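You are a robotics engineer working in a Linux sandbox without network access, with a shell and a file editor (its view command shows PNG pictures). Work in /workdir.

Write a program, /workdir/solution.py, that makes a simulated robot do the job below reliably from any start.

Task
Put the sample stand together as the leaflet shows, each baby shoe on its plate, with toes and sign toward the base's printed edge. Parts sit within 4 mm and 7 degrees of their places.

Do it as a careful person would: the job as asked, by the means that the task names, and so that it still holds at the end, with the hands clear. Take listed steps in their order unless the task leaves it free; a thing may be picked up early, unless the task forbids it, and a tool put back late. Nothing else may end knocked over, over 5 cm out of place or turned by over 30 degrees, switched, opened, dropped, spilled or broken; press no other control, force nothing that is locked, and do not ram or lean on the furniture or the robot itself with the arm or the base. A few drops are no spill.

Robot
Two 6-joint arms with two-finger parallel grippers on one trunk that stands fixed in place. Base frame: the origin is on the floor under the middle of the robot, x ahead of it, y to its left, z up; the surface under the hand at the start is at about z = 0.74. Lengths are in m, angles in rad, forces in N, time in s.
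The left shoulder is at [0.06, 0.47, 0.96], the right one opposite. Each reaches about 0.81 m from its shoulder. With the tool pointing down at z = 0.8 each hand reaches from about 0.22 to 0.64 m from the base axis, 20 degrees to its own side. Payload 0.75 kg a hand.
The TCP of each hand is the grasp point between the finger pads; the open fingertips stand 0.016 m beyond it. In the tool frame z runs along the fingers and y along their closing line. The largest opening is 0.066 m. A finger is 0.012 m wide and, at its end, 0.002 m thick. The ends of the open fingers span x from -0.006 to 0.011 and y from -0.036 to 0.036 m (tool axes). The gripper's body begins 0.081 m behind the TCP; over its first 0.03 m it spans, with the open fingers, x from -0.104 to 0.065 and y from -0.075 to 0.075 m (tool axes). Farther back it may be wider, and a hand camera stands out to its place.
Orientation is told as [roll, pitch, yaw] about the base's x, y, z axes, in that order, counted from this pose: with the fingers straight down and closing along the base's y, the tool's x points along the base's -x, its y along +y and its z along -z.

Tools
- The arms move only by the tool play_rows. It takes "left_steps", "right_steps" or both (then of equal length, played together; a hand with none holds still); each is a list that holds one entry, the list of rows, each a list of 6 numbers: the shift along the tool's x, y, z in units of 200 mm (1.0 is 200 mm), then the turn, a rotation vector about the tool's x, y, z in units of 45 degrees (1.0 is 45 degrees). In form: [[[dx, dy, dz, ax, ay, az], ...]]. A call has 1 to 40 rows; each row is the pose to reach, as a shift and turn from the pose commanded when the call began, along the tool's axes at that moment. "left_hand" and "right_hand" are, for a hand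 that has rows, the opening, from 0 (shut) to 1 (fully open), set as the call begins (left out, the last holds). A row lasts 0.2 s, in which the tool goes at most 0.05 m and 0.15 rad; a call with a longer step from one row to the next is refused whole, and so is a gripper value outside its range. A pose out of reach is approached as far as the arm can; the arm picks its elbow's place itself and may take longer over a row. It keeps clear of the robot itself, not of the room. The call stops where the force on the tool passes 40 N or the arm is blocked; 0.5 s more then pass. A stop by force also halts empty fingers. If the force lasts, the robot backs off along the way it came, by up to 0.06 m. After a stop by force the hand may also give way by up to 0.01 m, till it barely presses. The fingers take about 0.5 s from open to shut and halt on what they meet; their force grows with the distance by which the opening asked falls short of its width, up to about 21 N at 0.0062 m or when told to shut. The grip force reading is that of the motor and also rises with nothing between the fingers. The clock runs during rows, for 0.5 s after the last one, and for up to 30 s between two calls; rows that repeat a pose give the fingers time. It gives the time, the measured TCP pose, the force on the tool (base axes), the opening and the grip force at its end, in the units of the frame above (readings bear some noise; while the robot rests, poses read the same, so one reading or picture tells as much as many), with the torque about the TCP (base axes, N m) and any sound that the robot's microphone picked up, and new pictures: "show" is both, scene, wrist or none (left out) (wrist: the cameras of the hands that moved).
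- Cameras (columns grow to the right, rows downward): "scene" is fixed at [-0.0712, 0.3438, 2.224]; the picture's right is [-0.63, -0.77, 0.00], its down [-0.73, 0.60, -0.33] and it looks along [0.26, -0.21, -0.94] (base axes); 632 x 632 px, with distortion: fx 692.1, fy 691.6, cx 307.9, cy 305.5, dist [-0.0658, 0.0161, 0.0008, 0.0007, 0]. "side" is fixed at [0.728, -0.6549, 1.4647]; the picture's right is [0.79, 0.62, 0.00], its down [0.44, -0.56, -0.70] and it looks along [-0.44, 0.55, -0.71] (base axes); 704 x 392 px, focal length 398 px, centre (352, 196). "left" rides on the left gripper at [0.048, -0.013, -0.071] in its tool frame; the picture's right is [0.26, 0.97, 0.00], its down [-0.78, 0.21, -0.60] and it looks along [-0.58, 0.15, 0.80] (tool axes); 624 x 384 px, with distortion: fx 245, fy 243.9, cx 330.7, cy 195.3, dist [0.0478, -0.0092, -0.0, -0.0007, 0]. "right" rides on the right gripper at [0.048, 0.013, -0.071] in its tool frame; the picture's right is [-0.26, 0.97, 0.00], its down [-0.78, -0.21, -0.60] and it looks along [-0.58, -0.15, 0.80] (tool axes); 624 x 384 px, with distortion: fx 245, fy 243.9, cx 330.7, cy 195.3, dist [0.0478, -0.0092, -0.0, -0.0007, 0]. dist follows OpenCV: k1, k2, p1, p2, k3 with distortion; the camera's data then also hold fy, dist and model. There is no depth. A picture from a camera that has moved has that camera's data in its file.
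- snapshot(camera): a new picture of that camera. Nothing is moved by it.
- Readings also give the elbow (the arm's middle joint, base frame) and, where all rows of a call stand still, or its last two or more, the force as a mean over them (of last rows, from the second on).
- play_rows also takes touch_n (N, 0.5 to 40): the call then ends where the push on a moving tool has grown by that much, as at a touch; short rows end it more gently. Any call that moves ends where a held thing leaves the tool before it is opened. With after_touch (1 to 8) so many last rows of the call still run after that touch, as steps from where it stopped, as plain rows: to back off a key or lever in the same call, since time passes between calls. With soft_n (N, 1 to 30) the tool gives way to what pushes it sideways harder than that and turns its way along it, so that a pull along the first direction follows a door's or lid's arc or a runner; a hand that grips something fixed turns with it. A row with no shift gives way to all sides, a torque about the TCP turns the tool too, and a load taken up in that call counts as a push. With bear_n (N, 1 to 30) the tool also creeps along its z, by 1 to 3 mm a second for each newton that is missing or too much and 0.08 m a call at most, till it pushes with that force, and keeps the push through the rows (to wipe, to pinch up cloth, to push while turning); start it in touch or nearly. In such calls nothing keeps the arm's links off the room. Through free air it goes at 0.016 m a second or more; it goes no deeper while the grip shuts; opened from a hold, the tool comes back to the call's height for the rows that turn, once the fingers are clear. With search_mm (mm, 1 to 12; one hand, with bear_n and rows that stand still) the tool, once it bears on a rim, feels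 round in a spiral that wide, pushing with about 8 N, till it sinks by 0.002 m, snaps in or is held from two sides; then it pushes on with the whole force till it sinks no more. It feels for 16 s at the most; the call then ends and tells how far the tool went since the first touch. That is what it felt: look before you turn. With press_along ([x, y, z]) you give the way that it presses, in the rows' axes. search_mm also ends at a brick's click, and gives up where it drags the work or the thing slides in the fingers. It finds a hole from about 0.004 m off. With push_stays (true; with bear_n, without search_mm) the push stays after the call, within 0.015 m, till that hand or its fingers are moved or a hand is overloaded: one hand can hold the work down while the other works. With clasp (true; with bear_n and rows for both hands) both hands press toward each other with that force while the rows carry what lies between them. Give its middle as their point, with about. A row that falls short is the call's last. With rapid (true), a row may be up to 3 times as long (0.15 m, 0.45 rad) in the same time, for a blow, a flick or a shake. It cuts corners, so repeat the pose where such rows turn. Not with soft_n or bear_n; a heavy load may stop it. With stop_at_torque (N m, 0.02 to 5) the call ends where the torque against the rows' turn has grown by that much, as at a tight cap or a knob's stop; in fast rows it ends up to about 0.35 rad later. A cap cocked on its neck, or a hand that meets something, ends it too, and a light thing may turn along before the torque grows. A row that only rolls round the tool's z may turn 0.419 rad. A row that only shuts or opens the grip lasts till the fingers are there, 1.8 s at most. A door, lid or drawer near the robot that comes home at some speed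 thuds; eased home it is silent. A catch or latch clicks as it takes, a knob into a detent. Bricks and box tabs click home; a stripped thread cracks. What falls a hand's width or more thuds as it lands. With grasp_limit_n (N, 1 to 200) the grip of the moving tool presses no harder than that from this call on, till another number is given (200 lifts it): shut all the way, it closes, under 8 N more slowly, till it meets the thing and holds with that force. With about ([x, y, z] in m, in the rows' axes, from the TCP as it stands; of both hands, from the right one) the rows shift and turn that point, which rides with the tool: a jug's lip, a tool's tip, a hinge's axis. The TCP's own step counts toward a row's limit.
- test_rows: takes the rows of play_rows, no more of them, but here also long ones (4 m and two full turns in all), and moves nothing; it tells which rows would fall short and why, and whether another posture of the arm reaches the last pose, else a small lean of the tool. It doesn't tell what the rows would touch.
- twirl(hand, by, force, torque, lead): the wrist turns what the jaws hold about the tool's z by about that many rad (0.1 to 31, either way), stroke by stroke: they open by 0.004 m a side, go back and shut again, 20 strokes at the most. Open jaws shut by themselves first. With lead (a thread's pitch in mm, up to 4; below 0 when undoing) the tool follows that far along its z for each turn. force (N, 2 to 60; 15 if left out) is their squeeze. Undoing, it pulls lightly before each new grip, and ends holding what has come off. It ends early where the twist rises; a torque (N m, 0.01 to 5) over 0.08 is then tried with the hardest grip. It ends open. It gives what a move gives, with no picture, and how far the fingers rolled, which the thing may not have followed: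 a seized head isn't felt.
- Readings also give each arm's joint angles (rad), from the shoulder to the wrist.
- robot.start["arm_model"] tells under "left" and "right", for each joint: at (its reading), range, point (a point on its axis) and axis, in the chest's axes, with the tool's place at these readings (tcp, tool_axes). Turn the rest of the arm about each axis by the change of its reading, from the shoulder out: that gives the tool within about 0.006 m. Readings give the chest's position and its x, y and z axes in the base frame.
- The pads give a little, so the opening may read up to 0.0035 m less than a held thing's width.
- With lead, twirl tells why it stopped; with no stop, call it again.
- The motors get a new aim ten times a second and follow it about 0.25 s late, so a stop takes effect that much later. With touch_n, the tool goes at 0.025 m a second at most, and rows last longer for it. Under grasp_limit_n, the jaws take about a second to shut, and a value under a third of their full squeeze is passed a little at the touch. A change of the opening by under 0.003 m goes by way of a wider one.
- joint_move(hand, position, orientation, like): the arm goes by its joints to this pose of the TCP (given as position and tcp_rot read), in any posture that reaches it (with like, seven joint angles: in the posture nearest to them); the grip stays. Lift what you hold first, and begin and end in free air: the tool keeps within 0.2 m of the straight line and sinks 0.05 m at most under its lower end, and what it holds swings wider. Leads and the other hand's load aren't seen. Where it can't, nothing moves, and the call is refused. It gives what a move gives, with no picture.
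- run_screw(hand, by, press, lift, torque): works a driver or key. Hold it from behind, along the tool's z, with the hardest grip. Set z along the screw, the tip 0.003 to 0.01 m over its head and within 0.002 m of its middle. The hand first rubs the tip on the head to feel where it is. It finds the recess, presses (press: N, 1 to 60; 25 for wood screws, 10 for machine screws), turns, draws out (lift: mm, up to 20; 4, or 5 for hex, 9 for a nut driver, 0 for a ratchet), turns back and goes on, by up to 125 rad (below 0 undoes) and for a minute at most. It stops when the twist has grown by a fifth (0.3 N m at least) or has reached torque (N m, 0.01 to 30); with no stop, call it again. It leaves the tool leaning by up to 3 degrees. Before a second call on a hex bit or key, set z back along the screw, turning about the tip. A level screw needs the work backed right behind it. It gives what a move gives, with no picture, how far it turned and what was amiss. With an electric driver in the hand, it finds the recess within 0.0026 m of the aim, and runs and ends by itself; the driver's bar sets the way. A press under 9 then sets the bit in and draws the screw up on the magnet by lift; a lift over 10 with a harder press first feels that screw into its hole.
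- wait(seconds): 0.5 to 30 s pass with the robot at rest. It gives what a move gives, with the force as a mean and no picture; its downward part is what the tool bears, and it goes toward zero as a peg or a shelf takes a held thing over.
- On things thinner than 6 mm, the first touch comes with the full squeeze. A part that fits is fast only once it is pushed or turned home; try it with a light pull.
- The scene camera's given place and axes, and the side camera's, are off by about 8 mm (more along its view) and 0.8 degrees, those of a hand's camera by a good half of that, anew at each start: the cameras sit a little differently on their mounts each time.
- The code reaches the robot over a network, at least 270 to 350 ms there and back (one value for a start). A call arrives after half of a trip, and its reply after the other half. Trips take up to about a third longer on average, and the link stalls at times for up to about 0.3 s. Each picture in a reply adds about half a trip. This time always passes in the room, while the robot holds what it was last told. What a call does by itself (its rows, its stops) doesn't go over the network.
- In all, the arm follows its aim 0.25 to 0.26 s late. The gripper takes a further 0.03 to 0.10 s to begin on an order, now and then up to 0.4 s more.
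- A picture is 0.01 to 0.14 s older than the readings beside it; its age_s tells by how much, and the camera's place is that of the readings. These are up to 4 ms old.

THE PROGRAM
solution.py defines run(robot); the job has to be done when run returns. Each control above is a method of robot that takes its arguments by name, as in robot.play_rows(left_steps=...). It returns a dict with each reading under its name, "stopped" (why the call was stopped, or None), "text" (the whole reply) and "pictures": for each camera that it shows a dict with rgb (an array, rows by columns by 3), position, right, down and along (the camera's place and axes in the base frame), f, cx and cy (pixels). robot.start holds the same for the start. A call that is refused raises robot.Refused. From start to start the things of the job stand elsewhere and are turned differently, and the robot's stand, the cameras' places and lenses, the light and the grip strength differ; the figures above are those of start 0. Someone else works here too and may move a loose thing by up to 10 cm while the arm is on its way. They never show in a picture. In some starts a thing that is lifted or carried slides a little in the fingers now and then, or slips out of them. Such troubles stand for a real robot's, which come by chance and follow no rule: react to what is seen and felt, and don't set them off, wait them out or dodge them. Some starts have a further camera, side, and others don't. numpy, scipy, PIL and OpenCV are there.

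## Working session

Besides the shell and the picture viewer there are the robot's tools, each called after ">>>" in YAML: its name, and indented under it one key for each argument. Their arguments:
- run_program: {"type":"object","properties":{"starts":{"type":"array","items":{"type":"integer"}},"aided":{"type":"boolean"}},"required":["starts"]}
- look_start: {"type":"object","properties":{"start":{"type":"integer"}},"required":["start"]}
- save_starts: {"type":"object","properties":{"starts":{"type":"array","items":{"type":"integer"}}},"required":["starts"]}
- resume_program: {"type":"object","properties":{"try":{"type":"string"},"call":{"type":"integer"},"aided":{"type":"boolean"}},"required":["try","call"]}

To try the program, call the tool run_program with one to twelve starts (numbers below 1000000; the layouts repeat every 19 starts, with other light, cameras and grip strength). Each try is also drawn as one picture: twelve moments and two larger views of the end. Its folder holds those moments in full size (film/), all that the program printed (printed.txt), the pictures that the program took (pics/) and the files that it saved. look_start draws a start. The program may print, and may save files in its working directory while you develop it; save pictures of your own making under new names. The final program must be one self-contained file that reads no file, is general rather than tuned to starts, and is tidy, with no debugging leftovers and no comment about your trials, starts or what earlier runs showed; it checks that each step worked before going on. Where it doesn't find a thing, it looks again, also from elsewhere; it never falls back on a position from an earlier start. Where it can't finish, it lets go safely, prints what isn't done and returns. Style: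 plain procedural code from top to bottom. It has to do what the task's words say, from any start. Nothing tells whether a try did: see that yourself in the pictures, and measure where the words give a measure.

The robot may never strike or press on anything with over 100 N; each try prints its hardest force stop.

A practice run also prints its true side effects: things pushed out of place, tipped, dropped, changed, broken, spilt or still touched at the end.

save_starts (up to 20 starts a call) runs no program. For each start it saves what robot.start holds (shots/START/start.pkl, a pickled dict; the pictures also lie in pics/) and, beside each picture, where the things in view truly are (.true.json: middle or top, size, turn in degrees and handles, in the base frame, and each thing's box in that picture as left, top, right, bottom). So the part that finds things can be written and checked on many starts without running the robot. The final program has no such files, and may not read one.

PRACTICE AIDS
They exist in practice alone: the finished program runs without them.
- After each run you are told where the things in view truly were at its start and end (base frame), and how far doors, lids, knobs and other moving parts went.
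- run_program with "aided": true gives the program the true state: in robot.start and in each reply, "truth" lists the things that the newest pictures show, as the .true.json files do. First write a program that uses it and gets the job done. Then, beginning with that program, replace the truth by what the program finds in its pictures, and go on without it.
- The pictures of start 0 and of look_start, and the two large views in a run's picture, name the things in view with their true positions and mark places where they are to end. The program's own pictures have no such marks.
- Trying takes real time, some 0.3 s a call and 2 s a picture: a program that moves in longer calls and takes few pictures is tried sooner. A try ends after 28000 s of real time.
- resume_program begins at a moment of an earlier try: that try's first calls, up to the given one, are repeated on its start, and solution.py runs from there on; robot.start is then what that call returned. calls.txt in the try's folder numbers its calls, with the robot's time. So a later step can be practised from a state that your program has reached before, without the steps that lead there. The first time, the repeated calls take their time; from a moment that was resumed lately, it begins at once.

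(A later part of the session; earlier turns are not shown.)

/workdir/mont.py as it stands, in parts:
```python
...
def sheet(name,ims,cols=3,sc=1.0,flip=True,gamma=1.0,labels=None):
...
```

```bash
cd /workdir && cat seg.sh; ./seg.sh 32 417 405 529 | cut -c1-170
```

```text
#!/bin/bash
# seg.sh RUN START FROM TO
awk -v a=$3 -v b=$4 '{ if (match($0,/#[0-9]+/)) n=substr($0,RSTART+1,RLENGTH-1)+0; if (n>=a && n<=b) print }' /workdir/runs/$(printf %03d $1)_start$2/trace.txt | sed 's/  */ /g; s/\[ /[/g; s/ \]/]/g' | cut -c1-${5:-150}
 #405 hold w4.0 | sign T50/3,T72/0 (0,1,0)y1t11 | sign p T54/1,T86/1 (0,0,0)y1t0
 #407 hold w4.0 | sign T54/1,T66/0 (-0,0,0)y1t11 | sign p T56/1,T92/1 (0,0,0)y1t0
 #413 at [11.2 0.2 0.1 -0.7 1. 12.5] miss [-0.5 -0.4 -2.1]
 #414 at [11.3 -0.1 -0. 0.4 -8.4 12.] miss [0.1 0.9 -0.2]
 #415 at [11.9 0.1 0. -0.4 -6.4 11.6] miss [-0.3 0.7 -3.6]
 #416 at [11.6 -0. 1.5 -0.1 -9.7 12.] miss [-0.1 0.6 -1.]
 #417 at [11.9 0.3 1.8 -1. -6.8 11.7] miss [-0.6 0.1 -3.7]
 #418 at [11.4 0.1 -1.5 0.2 -12. 11.4] miss [0.2 -0.6 -0.3]
 #419 at [11.5 0.4 -1.5 -1. -7.4 11.4] miss [-0.7 -0.2 -3.5]
 #422 hold w4.0 | sign T56/1,T72/0 (0,1,0)y1t11 | sign p T54/0,T90/0 (0,0,0)y1t0
 #424 hold w4.0 | sign T54/1,T66/0 (0,1,1)y1t11 | sign p T58/0,T93/1 (0,0,0)y1t0
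 #430 at [11.4 -0. -0.1 0.6 2.5 12.6] miss [0.4 0.8 -2.1]
 #431 at [11.4 -0.1 0. 0.6 -9.2 12.7] miss [0.5 0.4 -0.7]
 #432 at [11.8 0.1 0.1 0.4 -7. 11.6] miss [0.4 0.7 -3.5]
 #433 at [11.4 -0.1 1.6 1.2 -10.3 11.9] miss [1.1 0.6 -0.9]
 #434 at [11.7 -0.1 1.7 0.4 -6.7 11.8] miss [0.4 1.1 -3.8]
 #435 at [11.7 0. -1.6 0.2 -10.8 11.5] miss [-0.1 0.9 -0.2]
 #436 at [11.7 0.2 -1.6 -0. -8.5 11.1] miss [0.2 -0.8 -3.1]
 #437 at [0.6 0.6 -0.6 -1.6 -0.6 11.4] miss [-0.7 -1.2 -7.1]
 #439 hold w4.0 | sign T56/9,T72/2 (-0,0,1)y1t0 | sign p F24/11,T41/10 (-1,4,0)y1t3
 #440 at [0.5 0.7 -0.4 -1.8 0.2 12.] miss [-1. -0.5 -9.2]
 #441 at [0.5 0.7 -0.3 -2.1 0.1 12.] miss [-1.2 -0.6 -9.2]
 #442 at [0.5 0.8 -0.2 -2.3 0.2 11.9] miss [-1.3 -0.6 -9.2]
 #443 at [0.5 0.7 -0.2 -2.3 0.1 11.9] miss [-1.4 -0.7 -6.3]
 #446 hold w4.0 | sign T49/8,T73/1 (0,1,-0)y1t11 | sign p T58/1,F33/0 (0,0,0)y1t0
 #448 hold w4.0 | sign T53/2,T65/0 (1,1,1)y1t11 | sign p T60/1,- (0,0,0)y1t0
 #454 at [11.6 0.1 0.1 -0.3 3. 11.7] miss [-0.2 0.5 -1.2]
 #455 at [11.7 0.2 0. 0.2 -9.8 12.7] miss [0.4 -0.2 -1.6]
 #456 at [12. 0.7 0. -1.9 -6.9 11.9] miss [-1.4 0.6 -4.]
 #457 at [11.5 -0.3 1.8 -0.1 -13.5 11.4] miss [0.2 -2.2 -0.1]
 #458 at [11.4 -0.1 1.9 -0.1 -8.9 9.3] miss [0.1 -0.5 -1.3]
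 #459 at [-0.2 -0. 0. -2. -2.7 5.1] miss [-1.5 -2.9 -0.5]
 #461 hold w4.0 | sign T59/6,T64/3 (-0,1,1)y1t1 | sign p F22/12,T50/18 (-1,4,0)y1t3
 #462 at [-0.1 0.3 -0. -0.9 -1.9 4.3] miss [-0.3 -1.9 -1.4]
 #463 at [-0. 0.1 -0. -0.9 -1.7 3.7] miss [-0.5 -1.8 -0.7]
 #464 at [-0. 0.1 -0. -0.9 -1.6 3.7] miss [-0.6 -1.7 -0.7]
 #465 at [-0.4 -0.2 -0.1 -0.7 -2.5 -4.7] miss [-0.5 -2.1 2.5]
 #466 at [-0.2 -0.2 -0.1 -0.4 -2.2 -6.1] miss [-0.2 -2.1 -1.6]
 #467 at [-0.2 -0.1 -0.1 -0.3 -2.5 -10.7] miss [0. -2.3 1.7]
 #468 at [-0.2 -0.1 -0.1 -0.2 -2.7 -12.8] miss [0.2 -2.5 -0.9]
 #469 at [-0.1 -0.1 -0.2 -0.9 -2.6 -14.4] miss [-0.5 -2.5 -1.4]
 #470 at [-0.2 -0.1 -0.1 -1.1 -2.5 -16.5] miss [-0.7 -2.3 -0.9]
 #471 at [-0.2 -0.1 -0.1 -1.2 -2.6 -21.3] miss [-0.8 -2.5 1.8]
 #472 at [-0.3 -0.2 -0.1 -0.8 -3. -25.6] miss [-0.5 -2.8 1.3]
 #473 at [-0.3 -0. 0.1 -1.3 -3.2 -32.] miss [-0.8 -3.1 3.5]
 #476 hold w4.0 | sign T49/9,T70/2 (1,1,1)y1t11 | sign p T58/0,T87/0 (0,0,0)y1t0
 #478 hold w4.0 | sign T48/0,T70/0 (1,1,0)y1t11 | sign p T60/0,T81/0 (0,0,0)y1t0
 #484 at [11.6 0.1 0.2 -1.1 3.5 14.7] miss [-1. 0.4 -4.2]
 #485 at [11.6 0.1 0.2 -0.3 -9.7 15.4] miss [-0.2 0.3 -1.3]
 #486 at [12. 0.6 0.1 -2. -7.1 11.1] miss [-1.5 0.8 -3.2]
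 #487 at [0.5 0.6 0.1 -2.4 -1.5 12.] miss [-1.4 -2.4 -7.7]
 #489 hold w4.0 | sign T58/4,T66/0 (1,0,1)y1t1 | sign p F24/14,T44/14 (-1,4,0)y1t3
 #490 at [0.6 1.3 -0.1 -4.9 -0.1 11.5] miss [-3.3 -1.4 -9.]
 #491 at [0.6 1.3 -0.1 -4.9 -0.3 11.5] miss [-3.3 -1.6 -8.9]
 #492 at [0.6 1.3 -0.1 -4.7 -0.4 11.4] miss [-3.1 -1.7 -8.8]
 #493 at [0.4 0.9 0. -4. -0.6 11.9] miss [-2.8 -1.7 -6.8]
!! the sign doesn't go in
#494 recover
#495 set_in left hand sign 0
 #497 hold w4.0 | sign T61/1 (1,0,-0)y0t2 | sign p T84/2 (0,0,0)y1t0
 #500 hold MOVED[0.1 -1.7 0. 1.6 0.1 0.4] w4.0 | sign T36/0,T68/0 (1,1,-0)y0t2 | sign p T52/1,T86/1 (0,0,0)y1t0
 #502 hold w4.0 | sign F23/3,T73/0 (-0,1,0)y1t11 | sign p T50/3,T85/0 (0,0,0)y1t0
 #504 hold w4.0 | sign T41/3,T74/0 (-0,1,0)y1t11 | sign p T47/3,T83/0 (0,0,0)y1t0
 #507 at [11.7 0.1 0.1 -0.3 2. 10.7] miss [-0.3 0.2 -0.2]
 #508 at [11.7 0.1 -0. 0.8 -8.7 11.1] miss [0.8 0.3 -1.]
 #509 at [11.5 0.1 -0.1 0.8 -7.1 8.6] miss [0.9 0.6 -0.6]
 #510 at [0.2 -0.1 0.1 -0.2 0.5 3.] miss [-0.4 0.2 1.6]
 #512 hold w4.0 | sign T40/1,T66/0 (-0,1,-0)y1t0 | sign p T58/3,T93/4 (0,1,0)y1t0
 #513 at [-0.1 -0.4 -0.1 1.5 -0.3 3.5] miss [1.1 -0. -0.4]
 #514 at [0.1 -0.1 -0.1 1.1 -0.1 3.8] miss [1. 0.1 -0.8]
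 #515 at [-0. 0. -0.1 0.1 -0. 3.8] miss [0.2 0.1 -0.8]
 #516 at [0.2 0. -0. -0.3 0.9 -0.5] miss [-0.4 0.6 -1.7]
 #517 at [0.3 0.1 -0. -0.5 1. -0.3] miss [-0.5 0.5 -3.3]
 #522 look w45.8 | sign T43/1,T54/1 (1,1,0)y0t0 | sign p T63/17,T82/3 (0,1,-0)y-0t0
 seated [0. 0.3 0.7 -0.7 0.6 0.]
#522 check_stand
 #524 look w45.8 | sign T58/1 (1,0,0)y0t0 | sign p T48/4 (0,1,0)y-0t0
 #525 look w45.8 | sign T78/2 (1,-0,0)y1t0 | sign p T55/1 (0,0,0)y-0t0
 #527 look w45.9 | sign T59/3 (1,0,0)y1t0 | sign p T69/4 (0,1,0)y-0t0
 #528 look w45.9 | sign T60/1 (1,0,0)y1t0 | sign p T47/1 (0,1,0)y-0t0
 final yell [0.6 -0.2 0.1 1.1 -0.3 0.4] pink [0.4 -0.1 0.3 0.3 0.3 0.5] blue [0.4 -0.6 0.1 0.5 -0.5 0.8] sign [-0.3 0.1 0.7 -0.6 0.5 -0.2]
#528 clear_hands
#528 recover
!! the stand is put together
real 1772 cpu 176 MB 303
```

```bash
cd /workdir && ./seg.sh 32 425 180 232 | cut -c1-170;  ./seg.sh 32 426 98 118 | cut -c1-170
```

```text
 #180 at [0.3 0.2 -40.9 -375.3 173.5 -45.5] miss [-1.3 -0.9 -2.2]
 #182 conf w66.0 | low pl T76/2 (0,0,1)y-0t0
#182 pick left hand low plate grip (0,-12,16)p50s0.0
 #183 conf w66.0 | low pl T78/1 (0,0,1)y-0t0
 #184 conf w66.0 | low pl T78/1 (-0,0,1)y-0t0
 #185 look w66.0 | low pl T57/1 (-0,0,1)y-0t0
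 #190 hold w52.4 | low pl T42/1 (-1,-0,1)y1t1 | base - (-1,1,-0)y0t0
#190 put left hand low plate [685.3 392.3 740.]
 #191 hold w52.4 | low pl T44/0 (-1,-0,1)y0t0 | base - (-1,1,-0)y0t0
 #192 hold MOVED[-14.8 -0.6 -0.2 0.1 -4.1 -18.3] w52.4 | low pl T57/3 (-1,1,-18)y0t0 | base - (-1,1,-0)y0t0
 #194 at [0.1 0. -44.7 -328.8 163.2 -47.] miss [-0.4 0.1 -0.7]
 #196 conf w66.2 | low pl T68/1 (-2,2,2)y0t0
#196 pick left hand low plate grip (0,-12,16)p50s0.0
 #197 conf w66.2 | low pl T77/0 (-1,1,2)y0t0
 #198 conf w66.2 | low pl T75/1 (-1,1,2)y0t0
 #199 look w66.2 | low pl T58/0 (-1,1,1)y0t0
 #204 hold w52.2 | low pl T43/3 (-1,0,0)y0t1 | base - (-1,1,-0)y0t0
#204 put left hand low plate [685.3 392.3 740.]
 #205 hold w52.2 | low pl T46/0 (-1,1,0)y1t0 | base - (-1,1,-0)y0t0
 #206 hold w52.2 | low pl T40/0 (-1,1,1)y-0t1 | base - (-1,1,-0)y0t0
 #208 at [0.7 -0.2 -44.6 -328.6 165.2 -45.3] miss [-2.3 -0.1 -2.2]
 #210 conf w65.9 | low pl T75/3 (-1,1,1)y-0t0
#210 pick left hand low plate grip (0,-12,16)p50s0.0
 #211 conf w65.9 | low pl T78/1 (-1,0,1)y-0t0
 #212 conf w65.9 | low pl T76/1 (-1,0,1)y-0t0
 #213 look w65.9 | low pl T57/1 (-1,0,1)y-0t0
 #218 hold w52.5 | low pl T45/3 (-2,0,1)y0t0 | base - (-1,1,-0)y0t0
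#218 set_in left hand low plate 0
 #219 hold MOVED[2.7 0.1 -0. -0.1 6.9 3.] w51.7 | low pl T41/3 (1,-1,5)y-1t1 | base - (-1,1,-0)y0t0
 #222 hold MOVED[-3.6 0.2 0.4 -0.4 -1.5 -4.1] w51.7 | low pl T76/1,T48/2 (1,-1,-0)y-1t1 | base T68/1,T81/4 (-1,1,-0)y0t0
 #224 hold w51.7 | low pl T76/1,T48/1 (1,0,-0)y0t8 | base T68/1,T70/0 (-1,1,-0)y0t0
 #226 hold w51.7 | low pl T72/0,T49/1 (1,0,0)y-1t8 | base T67/1,T69/0 (-1,1,-0)y0t0
 #232 at [5.7 5. 0.2 4.2 -2.2 15.4] miss [-0.2 1.8 -3.]
 #100 hold w20.1 | short T86/0 (1,-2,-0)y-1t0 | base - (1,-3,-0)y-1t0
#100 put left hand short post [540.1 346. 740.]
 #101 hold w20.1 | short T75/1 (1,-1,1)y0t0 | base T71/0 (1,-3,-0)y-1t0
 #102 hold w20.1 | short T67/0 (1,-1,1)y-1t1 | base T69/0 (1,-3,-0)y-0t0
 #104 at [0.4 -0.3 -42.3 111.2 192. -4.5] miss [-0.8 0.1 -2.3]
 #106 conf MOVED[0. 0.5 -19.4 -14.2 6.8 1.9] w35.8 | short T72/12 (-1,14,3)y-19t0
#106 pick left hand short post grip (0,0,39)p20s0.0
 #107 conf MOVED[-0.4 -1. 15.8 15.4 -1.3 -2.4] w35.8 | short T68/15 (1,-0,0)y-3t0
#107 pick left hand short post grip (0,0,39)p20s0.0
 #108 conf w35.8 | short T81/3 (2,-1,-0)y-2t0
 #109 conf w35.8 | short T80/0 (2,-1,-1)y-2t0
 #110 look w35.8 | short T79/2 (2,-1,-0)y-1t0
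 #114 hold w14.6 | short T76/1 (1,-0,-0)y-1t0 | base T81/0 (1,-3,-0)y-0t0
#114 set_in left hand short post 1
 #115 hold w14.6 | short T89/2 (-0,2,-1)y-1t0 | base T89/1 (1,-3,-0)y-1t0
 #118 hold w14.5 | short T78/0,T91/7 (0,1,-0)y-1t0 | base T72/0,T88/1 (1,-3,-0)y-1t0
```

```bash
cd /workdir && grep -n "SLOT_WALL = " -A2 src/b_shapes.py; for d in runs/02[4-9]_* runs/03*_*; do [ -f $d/trace.txt ] && awk '/set_in .* hand sign 0/{on=1} /check_stand/{on=0} on&&/ at /{n++} END{printf "%d ", n}' $d/trace.txt; done; echo; cat > z4.py <<'EOF'
import cv2,numpy as np
from mont import sheet
R='runs/032_start417/'
ims=[];lab=[]
for k in ('407','407w','439','439w','461','461w','489','489w','512','512w'):
    im=cv2.imread(R+f'o{k}.jpg')[...,::-1]; ims.append(im); lab.append(k)
sheet('z4',ims,2,.62,flip=False,labels=lab)
EOF
python3 z4.py
```

```text
105:SLOT_WALL = np.array([(x, y, z) for x in (-0.02, 0.02) for y, z in (
106-    (0.003, SLOT_FLOOR), (0.008, SLOT_FLOOR), (0.008, SIGN_POST_TOP), (0.0042, SIGN_POST_TOP), (0.003, 0.1808))])
107-SOLE = [(-0.07, 0.007), (-0.0675, 0.0143), (-0.063, 0.02), (-0.054, 0.0242), (-0.04, 0.0253), (-0.015, 0.025),
7 8 9 10 7 7 8 9 9 7 0 7 9 9 8 9 0 8 9 7 6 9 9 9 8 9 8 7 9 9 7 11 0 7 7 8 8 9 9 8 7 9 8 7 14 54 9 9 9 8 7 9 8 7 9 
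```

View /workdir/v/z4.png

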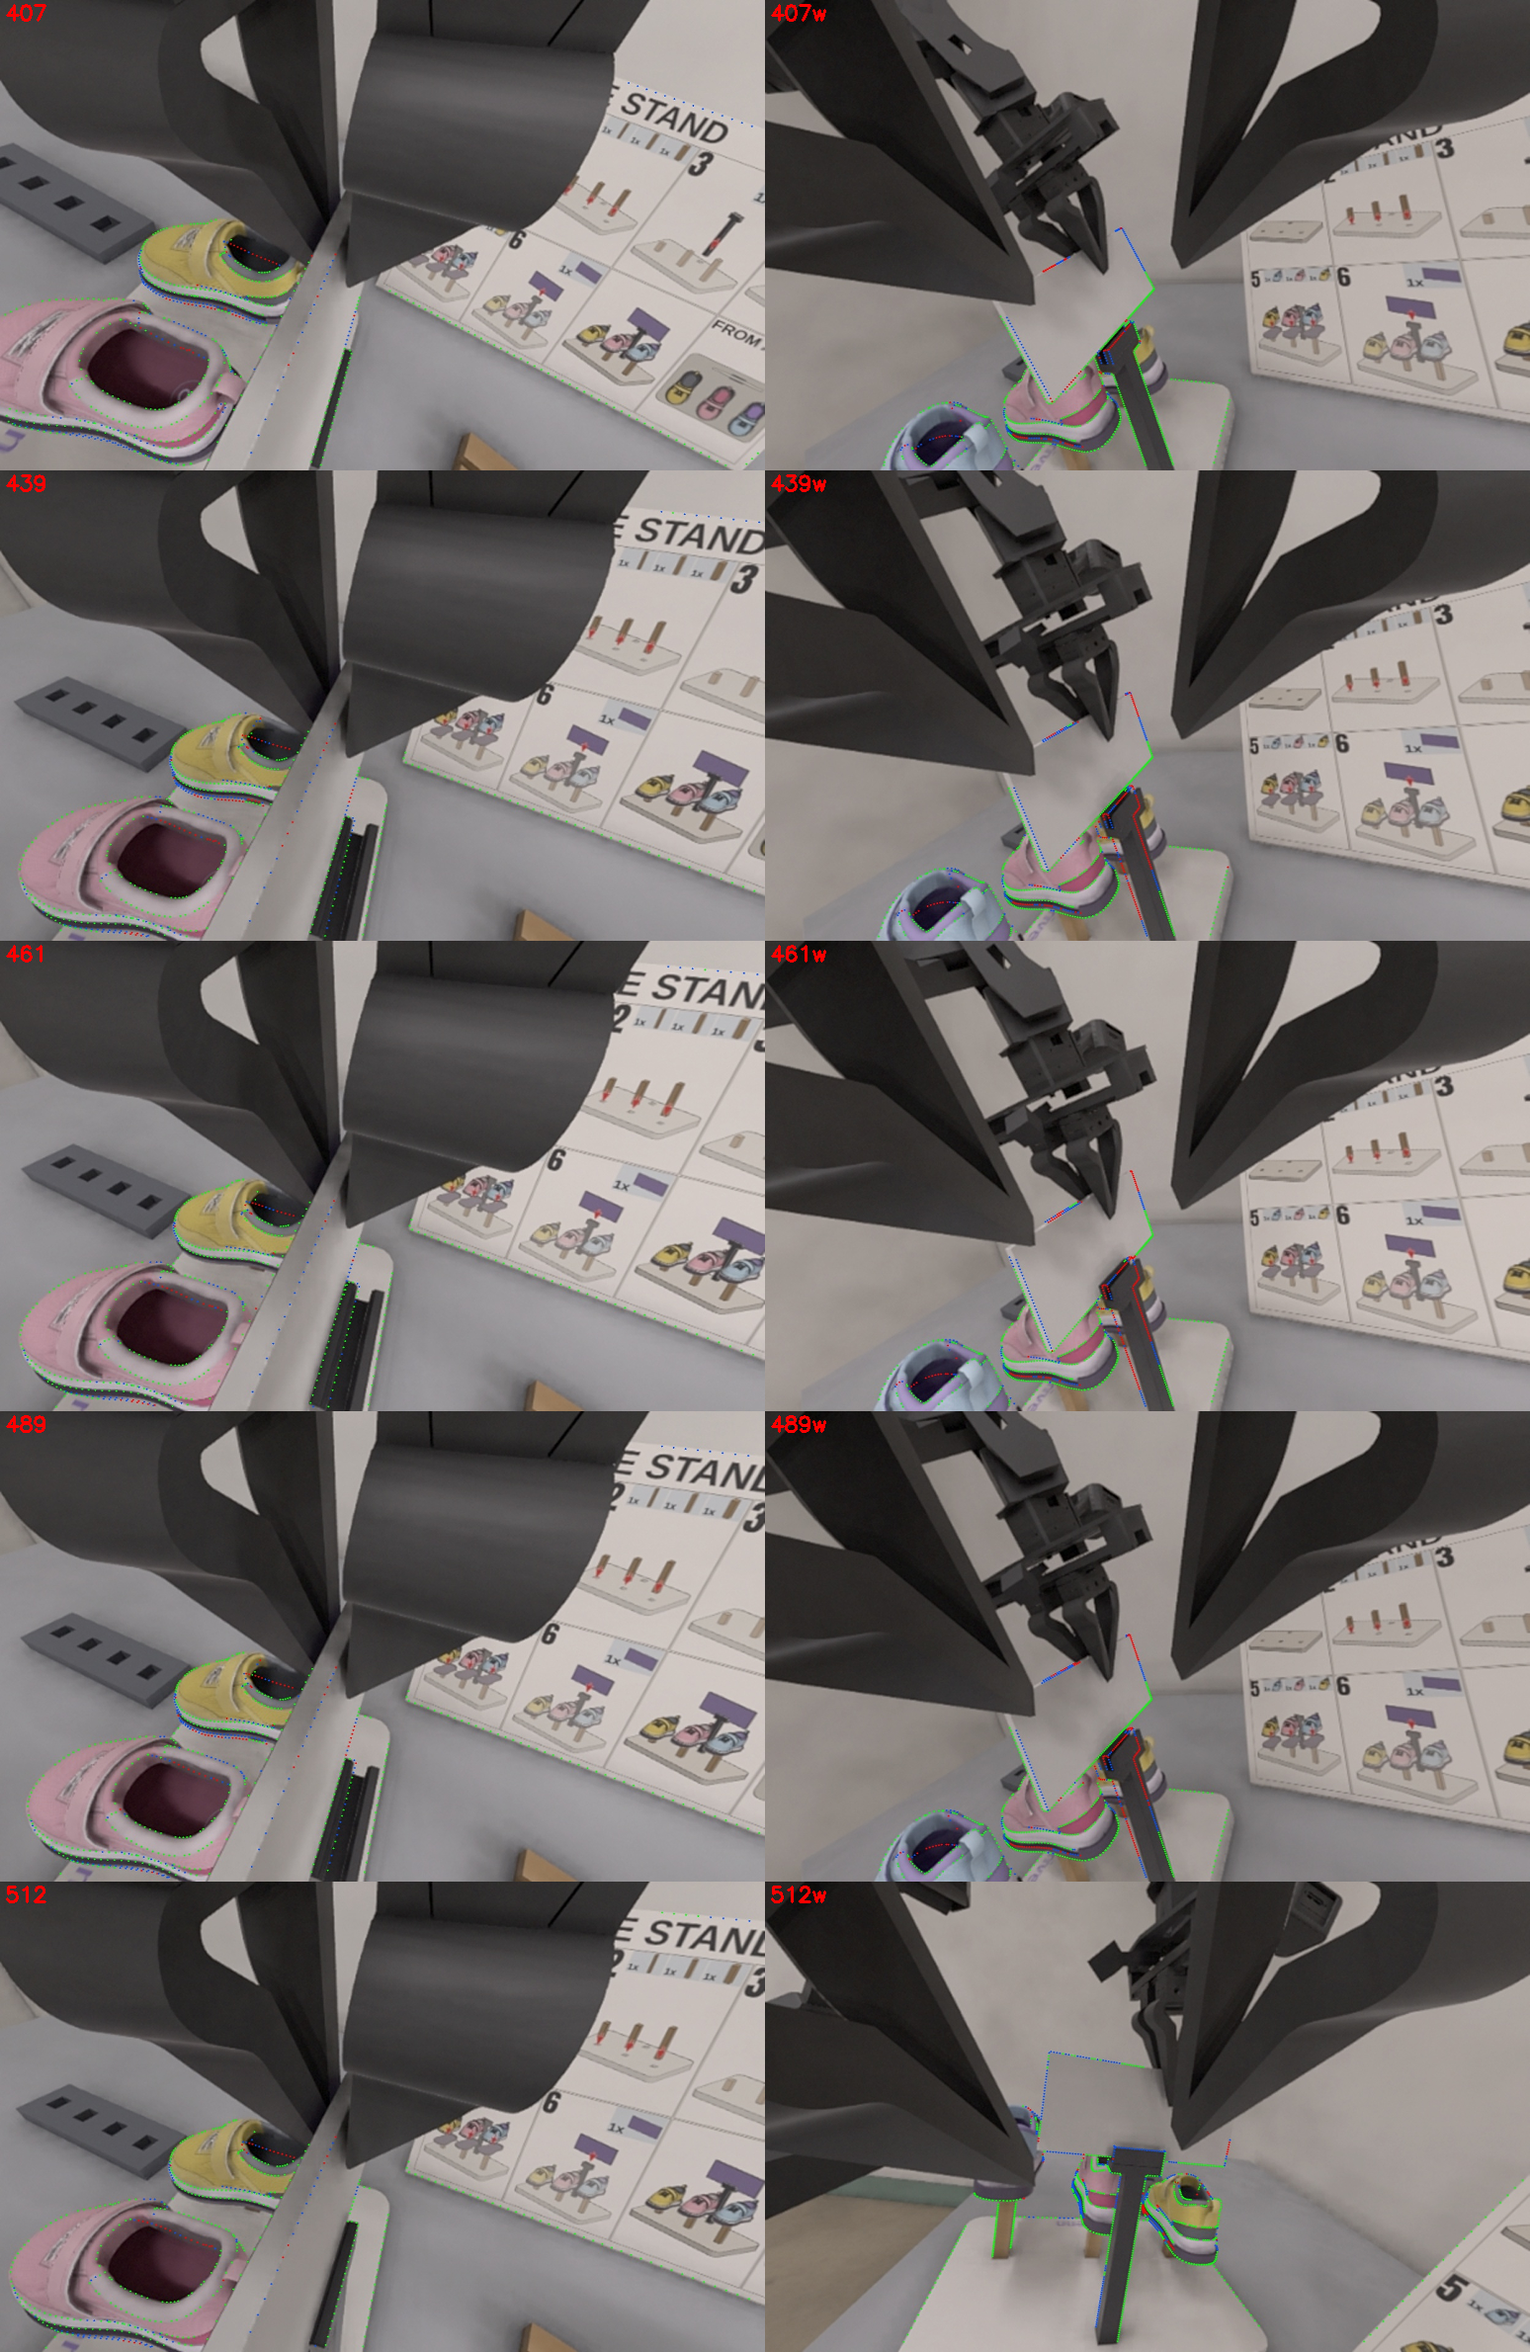

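```bash
cd /workdir && for d in runs/02[4-9]_* runs/03*_*; do [ -f $d/trace.txt ] && awk '/ put (left|right)/{on=1; nm=$5 $6} on&&/ at /{s=$0; gsub(/[\[\]]/," ",s); n=split(s,a," "); print a[n], nm; on=0}' $d/trace.txt; done | sort -n | awk '{printf "%s(%s) ", $1, substr($2,1,4)}'; echo; cat src/f_motion.py
```

```text
-4.1(pink) -3.8(yell) -3.7(yell) -3.4(yell) -3.3(midd) -3.2(yell) -3.1(pink) -3.1(yell) -3.(pink) -2.9(pink) -2.9(pink) -2.9(pink) -2.9(yell) -2.9(yell) -2.9(yell) -2.9(yell) -2.9(yell) -2.8(pink) -2.8(pink) -2.8(yell) -2.8(yell) -2.7(blue) -2.7(pink) -2.7(pink) -2.7(pink) -2.7(yell) -2.7(yell) -2.7(yell) -2.6(blue) -2.6(blue) -2.6(pink) -2.6(pink) -2.6(pink) -2.6(pink) -2.6(pink) -2.6(pink) -2.6(yell) -2.6(yell) -2.6(yell) -2.6(yell) -2.5(blue) -2.5(pink) -2.5(pink) -2.5(pink) -2.5(pink) -2.5(pink) -2.5(pink) -2.5(pink) -2.5(pink) -2.5(yell) -2.5(yell) -2.5(yell) -2.5(yell) -2.4(pink) -2.4(pink) -2.4(pink) -2.4(pink) -2.4(yell) -2.4(yell) -2.4(yell) -2.4(yell) -2.3(blue) -2.3(high) -2.3(high) -2.3(lowp) -2.3(pink) -2.3(pink) -2.3(pink) -2.3(pink) -2.3(pink) -2.3(shor) -2.3(shor) -2.3(yell) -2.3(yell) -2.2(blue) -2.2(high) -2.2(high) -2.2(long) -2.2(lowp) -2.2(lowp) -2.2(lowp) -2.2(pink) -2.2(pink) -2.2(pink) -2.2(pink) -2.2(pink) -2.2(pink) -2.2(shor) -2.2(yell) -2.1(high) -2.1(high) -2.1(pink) -2.1(pink) -2.1(pink) -2.1(yell) -2.1(yell) -2.(pink) -2.(pink) -2.(shor) -2.(yell) -2.(yell) -2.(yell) -1.9(pink) -1.9(pink) -1.8(pink) -1.8(pink) -1.8(yell) -1.7(high) -1.7(shor) -1.6(yell) -1.5(blue) -1.4(long) -1.4(shor) -1.3(high) -1.3(long) -1.3(lowp) -0.9(long) -0.7(lowp) -0.1(long) 
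# ---------------------------------------------------------------- moving the arms
# The joints are soft and stick, so each is aimed past its goal by the lag that it has
# shown in that direction. The shoulder's lag grows with the reach.

OPENING = 0.066
JOINT_LAG = np.array([(-0.002, -0.027, -0.015, -0.003, -0.004, -0.0035), (0.002, -0.003, 0.0005, 0.003, 0.004, 0.0035)])


class Trouble(Exception):
    """A step didn't work, and may be tried again."""


class Defeat(Exception):
    """The job can't be finished."""


def read_pose(reply, side):
    return pose(Rotation.from_euler("xyz", reply[side + "_tcp_rot"]).as_matrix(), reply[side + "_position"]) @ TOOL_DOWN


def note(reply):
    for side, arm in WORLD.arms.items():
        set_joints(arm, solve(side, read_pose(reply, side)))
        arm.width = reply[side + "_grip_width"]
    return reply


def lag_scale(arm, q):
    frames = links(arm.side, q)
    out = [np.hypot(*(frames[j][:2, 3] - SHOULDER[arm.side][:2])) for j in (2, 3, 6)]
    return np.array([1, 0.25 + 0.75 * np.dot(out, (0.35, 0.5, 0.15)) / 0.35, 1, 1, 1, 1])


def play(arm, aims, **extra):
    """Send joint aims as rows, in as many calls as it takes."""
    poses = [arm.aim]
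    for aim in aims:
        poses += list(straight(poses[-1], forward(arm.side, aim), 0.048, 0.14))
    for first in range(1, len(poses), 40):
        part, last = poses[first:first + 40], first + 40 >= len(poses)
        twists = [to_twist(inverse(arm.aim) @ p) for p in part]
        rows = [[*map(float, t[3:] / 0.2), *map(float, t[:3] / (np.pi / 4))] for t in twists]
        options = {key: value for key, value in extra.items() if last or key != "show"}
        reply = note(WORLD.robot.play_rows(**{arm.side + "_steps": [rows]}, **options))
        arm.aim = part[-1]
        if reply["stopped"]:
            arm.aim, arm.in_step = read_pose(reply, arm.side), False
            raise Trouble(f"the {arm.name} was stopped: {reply['stopped']}")
    return reply


def follow(arm, path, opening=None, rest=2, free=True, **extra):
    """Lead the arm through true joint angles. In free air, learn from where it arrives."""
    q, aims = arm.q, []
    lead = solve(arm.side, arm.aim) - q
    way = np.zeros(6)
    for goal in np.asarray(path) - joint_error(arm):
        low, high = arm.lag * lag_scale(arm, goal)
        way = np.sign(goal - q) * (np.abs(goal - q) > 0.0003)
        idle = np.clip(lead, 0.8 * low + 0.2 * high, 0.2 * low + 0.8 * high)
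        lead = np.where(way > 0, high, np.where(way < 0, low, idle))
        aims.append(goal + lead)
        q = np.where(way != 0, goal, q)
    if opening is not None:
        extra[arm.side + "_hand"] = float(np.clip(opening / OPENING, 0, 1))
    reply = play(arm, aims + aims[-1:] * rest, **extra)
    if free:
        miss = np.clip(goal - arm.q, -0.006, 0.006) / lag_scale(arm, goal)
        arm.lag += 0.25 * miss * (np.array([way < 0, way > 0]) + 0.3 * (way != 0))
        arm.lag[1] = np.maximum(arm.lag[1], arm.lag[0] + 0.4 * (JOINT_LAG[1] - JOINT_LAG[0]))
    return reply


def glide(arm, goals, step=0.01, **options):
    """Move the hand in straight lines through these poses."""
    poses = [where(arm)]
    for goal in goals:
        poses += list(straight(poses[-1], goal, step, min(0.1, step * 8)))
    path = solve(arm.side, np.array(poses[1:]))
    if joint_room(path).min() < -0.12:
        raise Trouble(f"the {arm.name} can't reach")
    return follow(arm, path, **options)


def rise(arm, height, step):
    """Lift the hand; where that is out of reach, let it lean as it goes."""
    hand = where(arm)
    leans = turn(unit(np.cross(Z, SHOULDER[arm.side] - hand[:3, 3])), (0, 0.05, -0.05, 0.1, -0.1, 0.2, -0.2))
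    goals = shift(*hand[:3, 3] + Z * height) @ leans @ pose(hand[:3, :3])
    return glide(arm, [goals[np.argmax(np.minimum(joint_room(solve(arm.side, goals)), -0.03))]], step)


def settle(arm, goal, point=0 * Z, within=0.0004, tries=5, **options):
    """Bring the hand to a pose, and go on correcting till a point of it is on the spot."""
    for _ in range(tries):
        glide(arm, [goal], **options)
        miss = apply(where(arm), point[None])[0] - apply(goal, point[None])[0]
        if np.hypot(*miss[:2]) < within and abs(miss[2]) < within * 2.5:
            break


def set_fingers(arm, opening, **extra):
    """Open or shut the fingers with the arm at ease."""
    aim = arm.q + arm.lag.mean(0) * lag_scale(arm, arm.q)
    return play(arm, [aim] * 5, **{arm.side + "_hand": float(np.clip(opening / OPENING, 0, 1))}, **extra)


def get_in_step(arm):
    """After a stop the robot's aim isn't known: give it one in absolute terms."""
    aim = forward(arm.side, arm.q + arm.lag.mean(0) * lag_scale(arm, arm.q))
    angles = Rotation.from_matrix((aim @ TOOL_DOWN)[:3, :3]).as_euler("xyz")
    try:
        note(WORLD.robot.joint_move(hand=arm.side, position=aim[:3, 3].tolist(), orientation=angles.tolist()))
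    except WORLD.robot.Refused as refusal:
        print(f"the {arm.name} keeps its last aim: {refusal}")
    arm.aim, arm.in_step = aim, True
```

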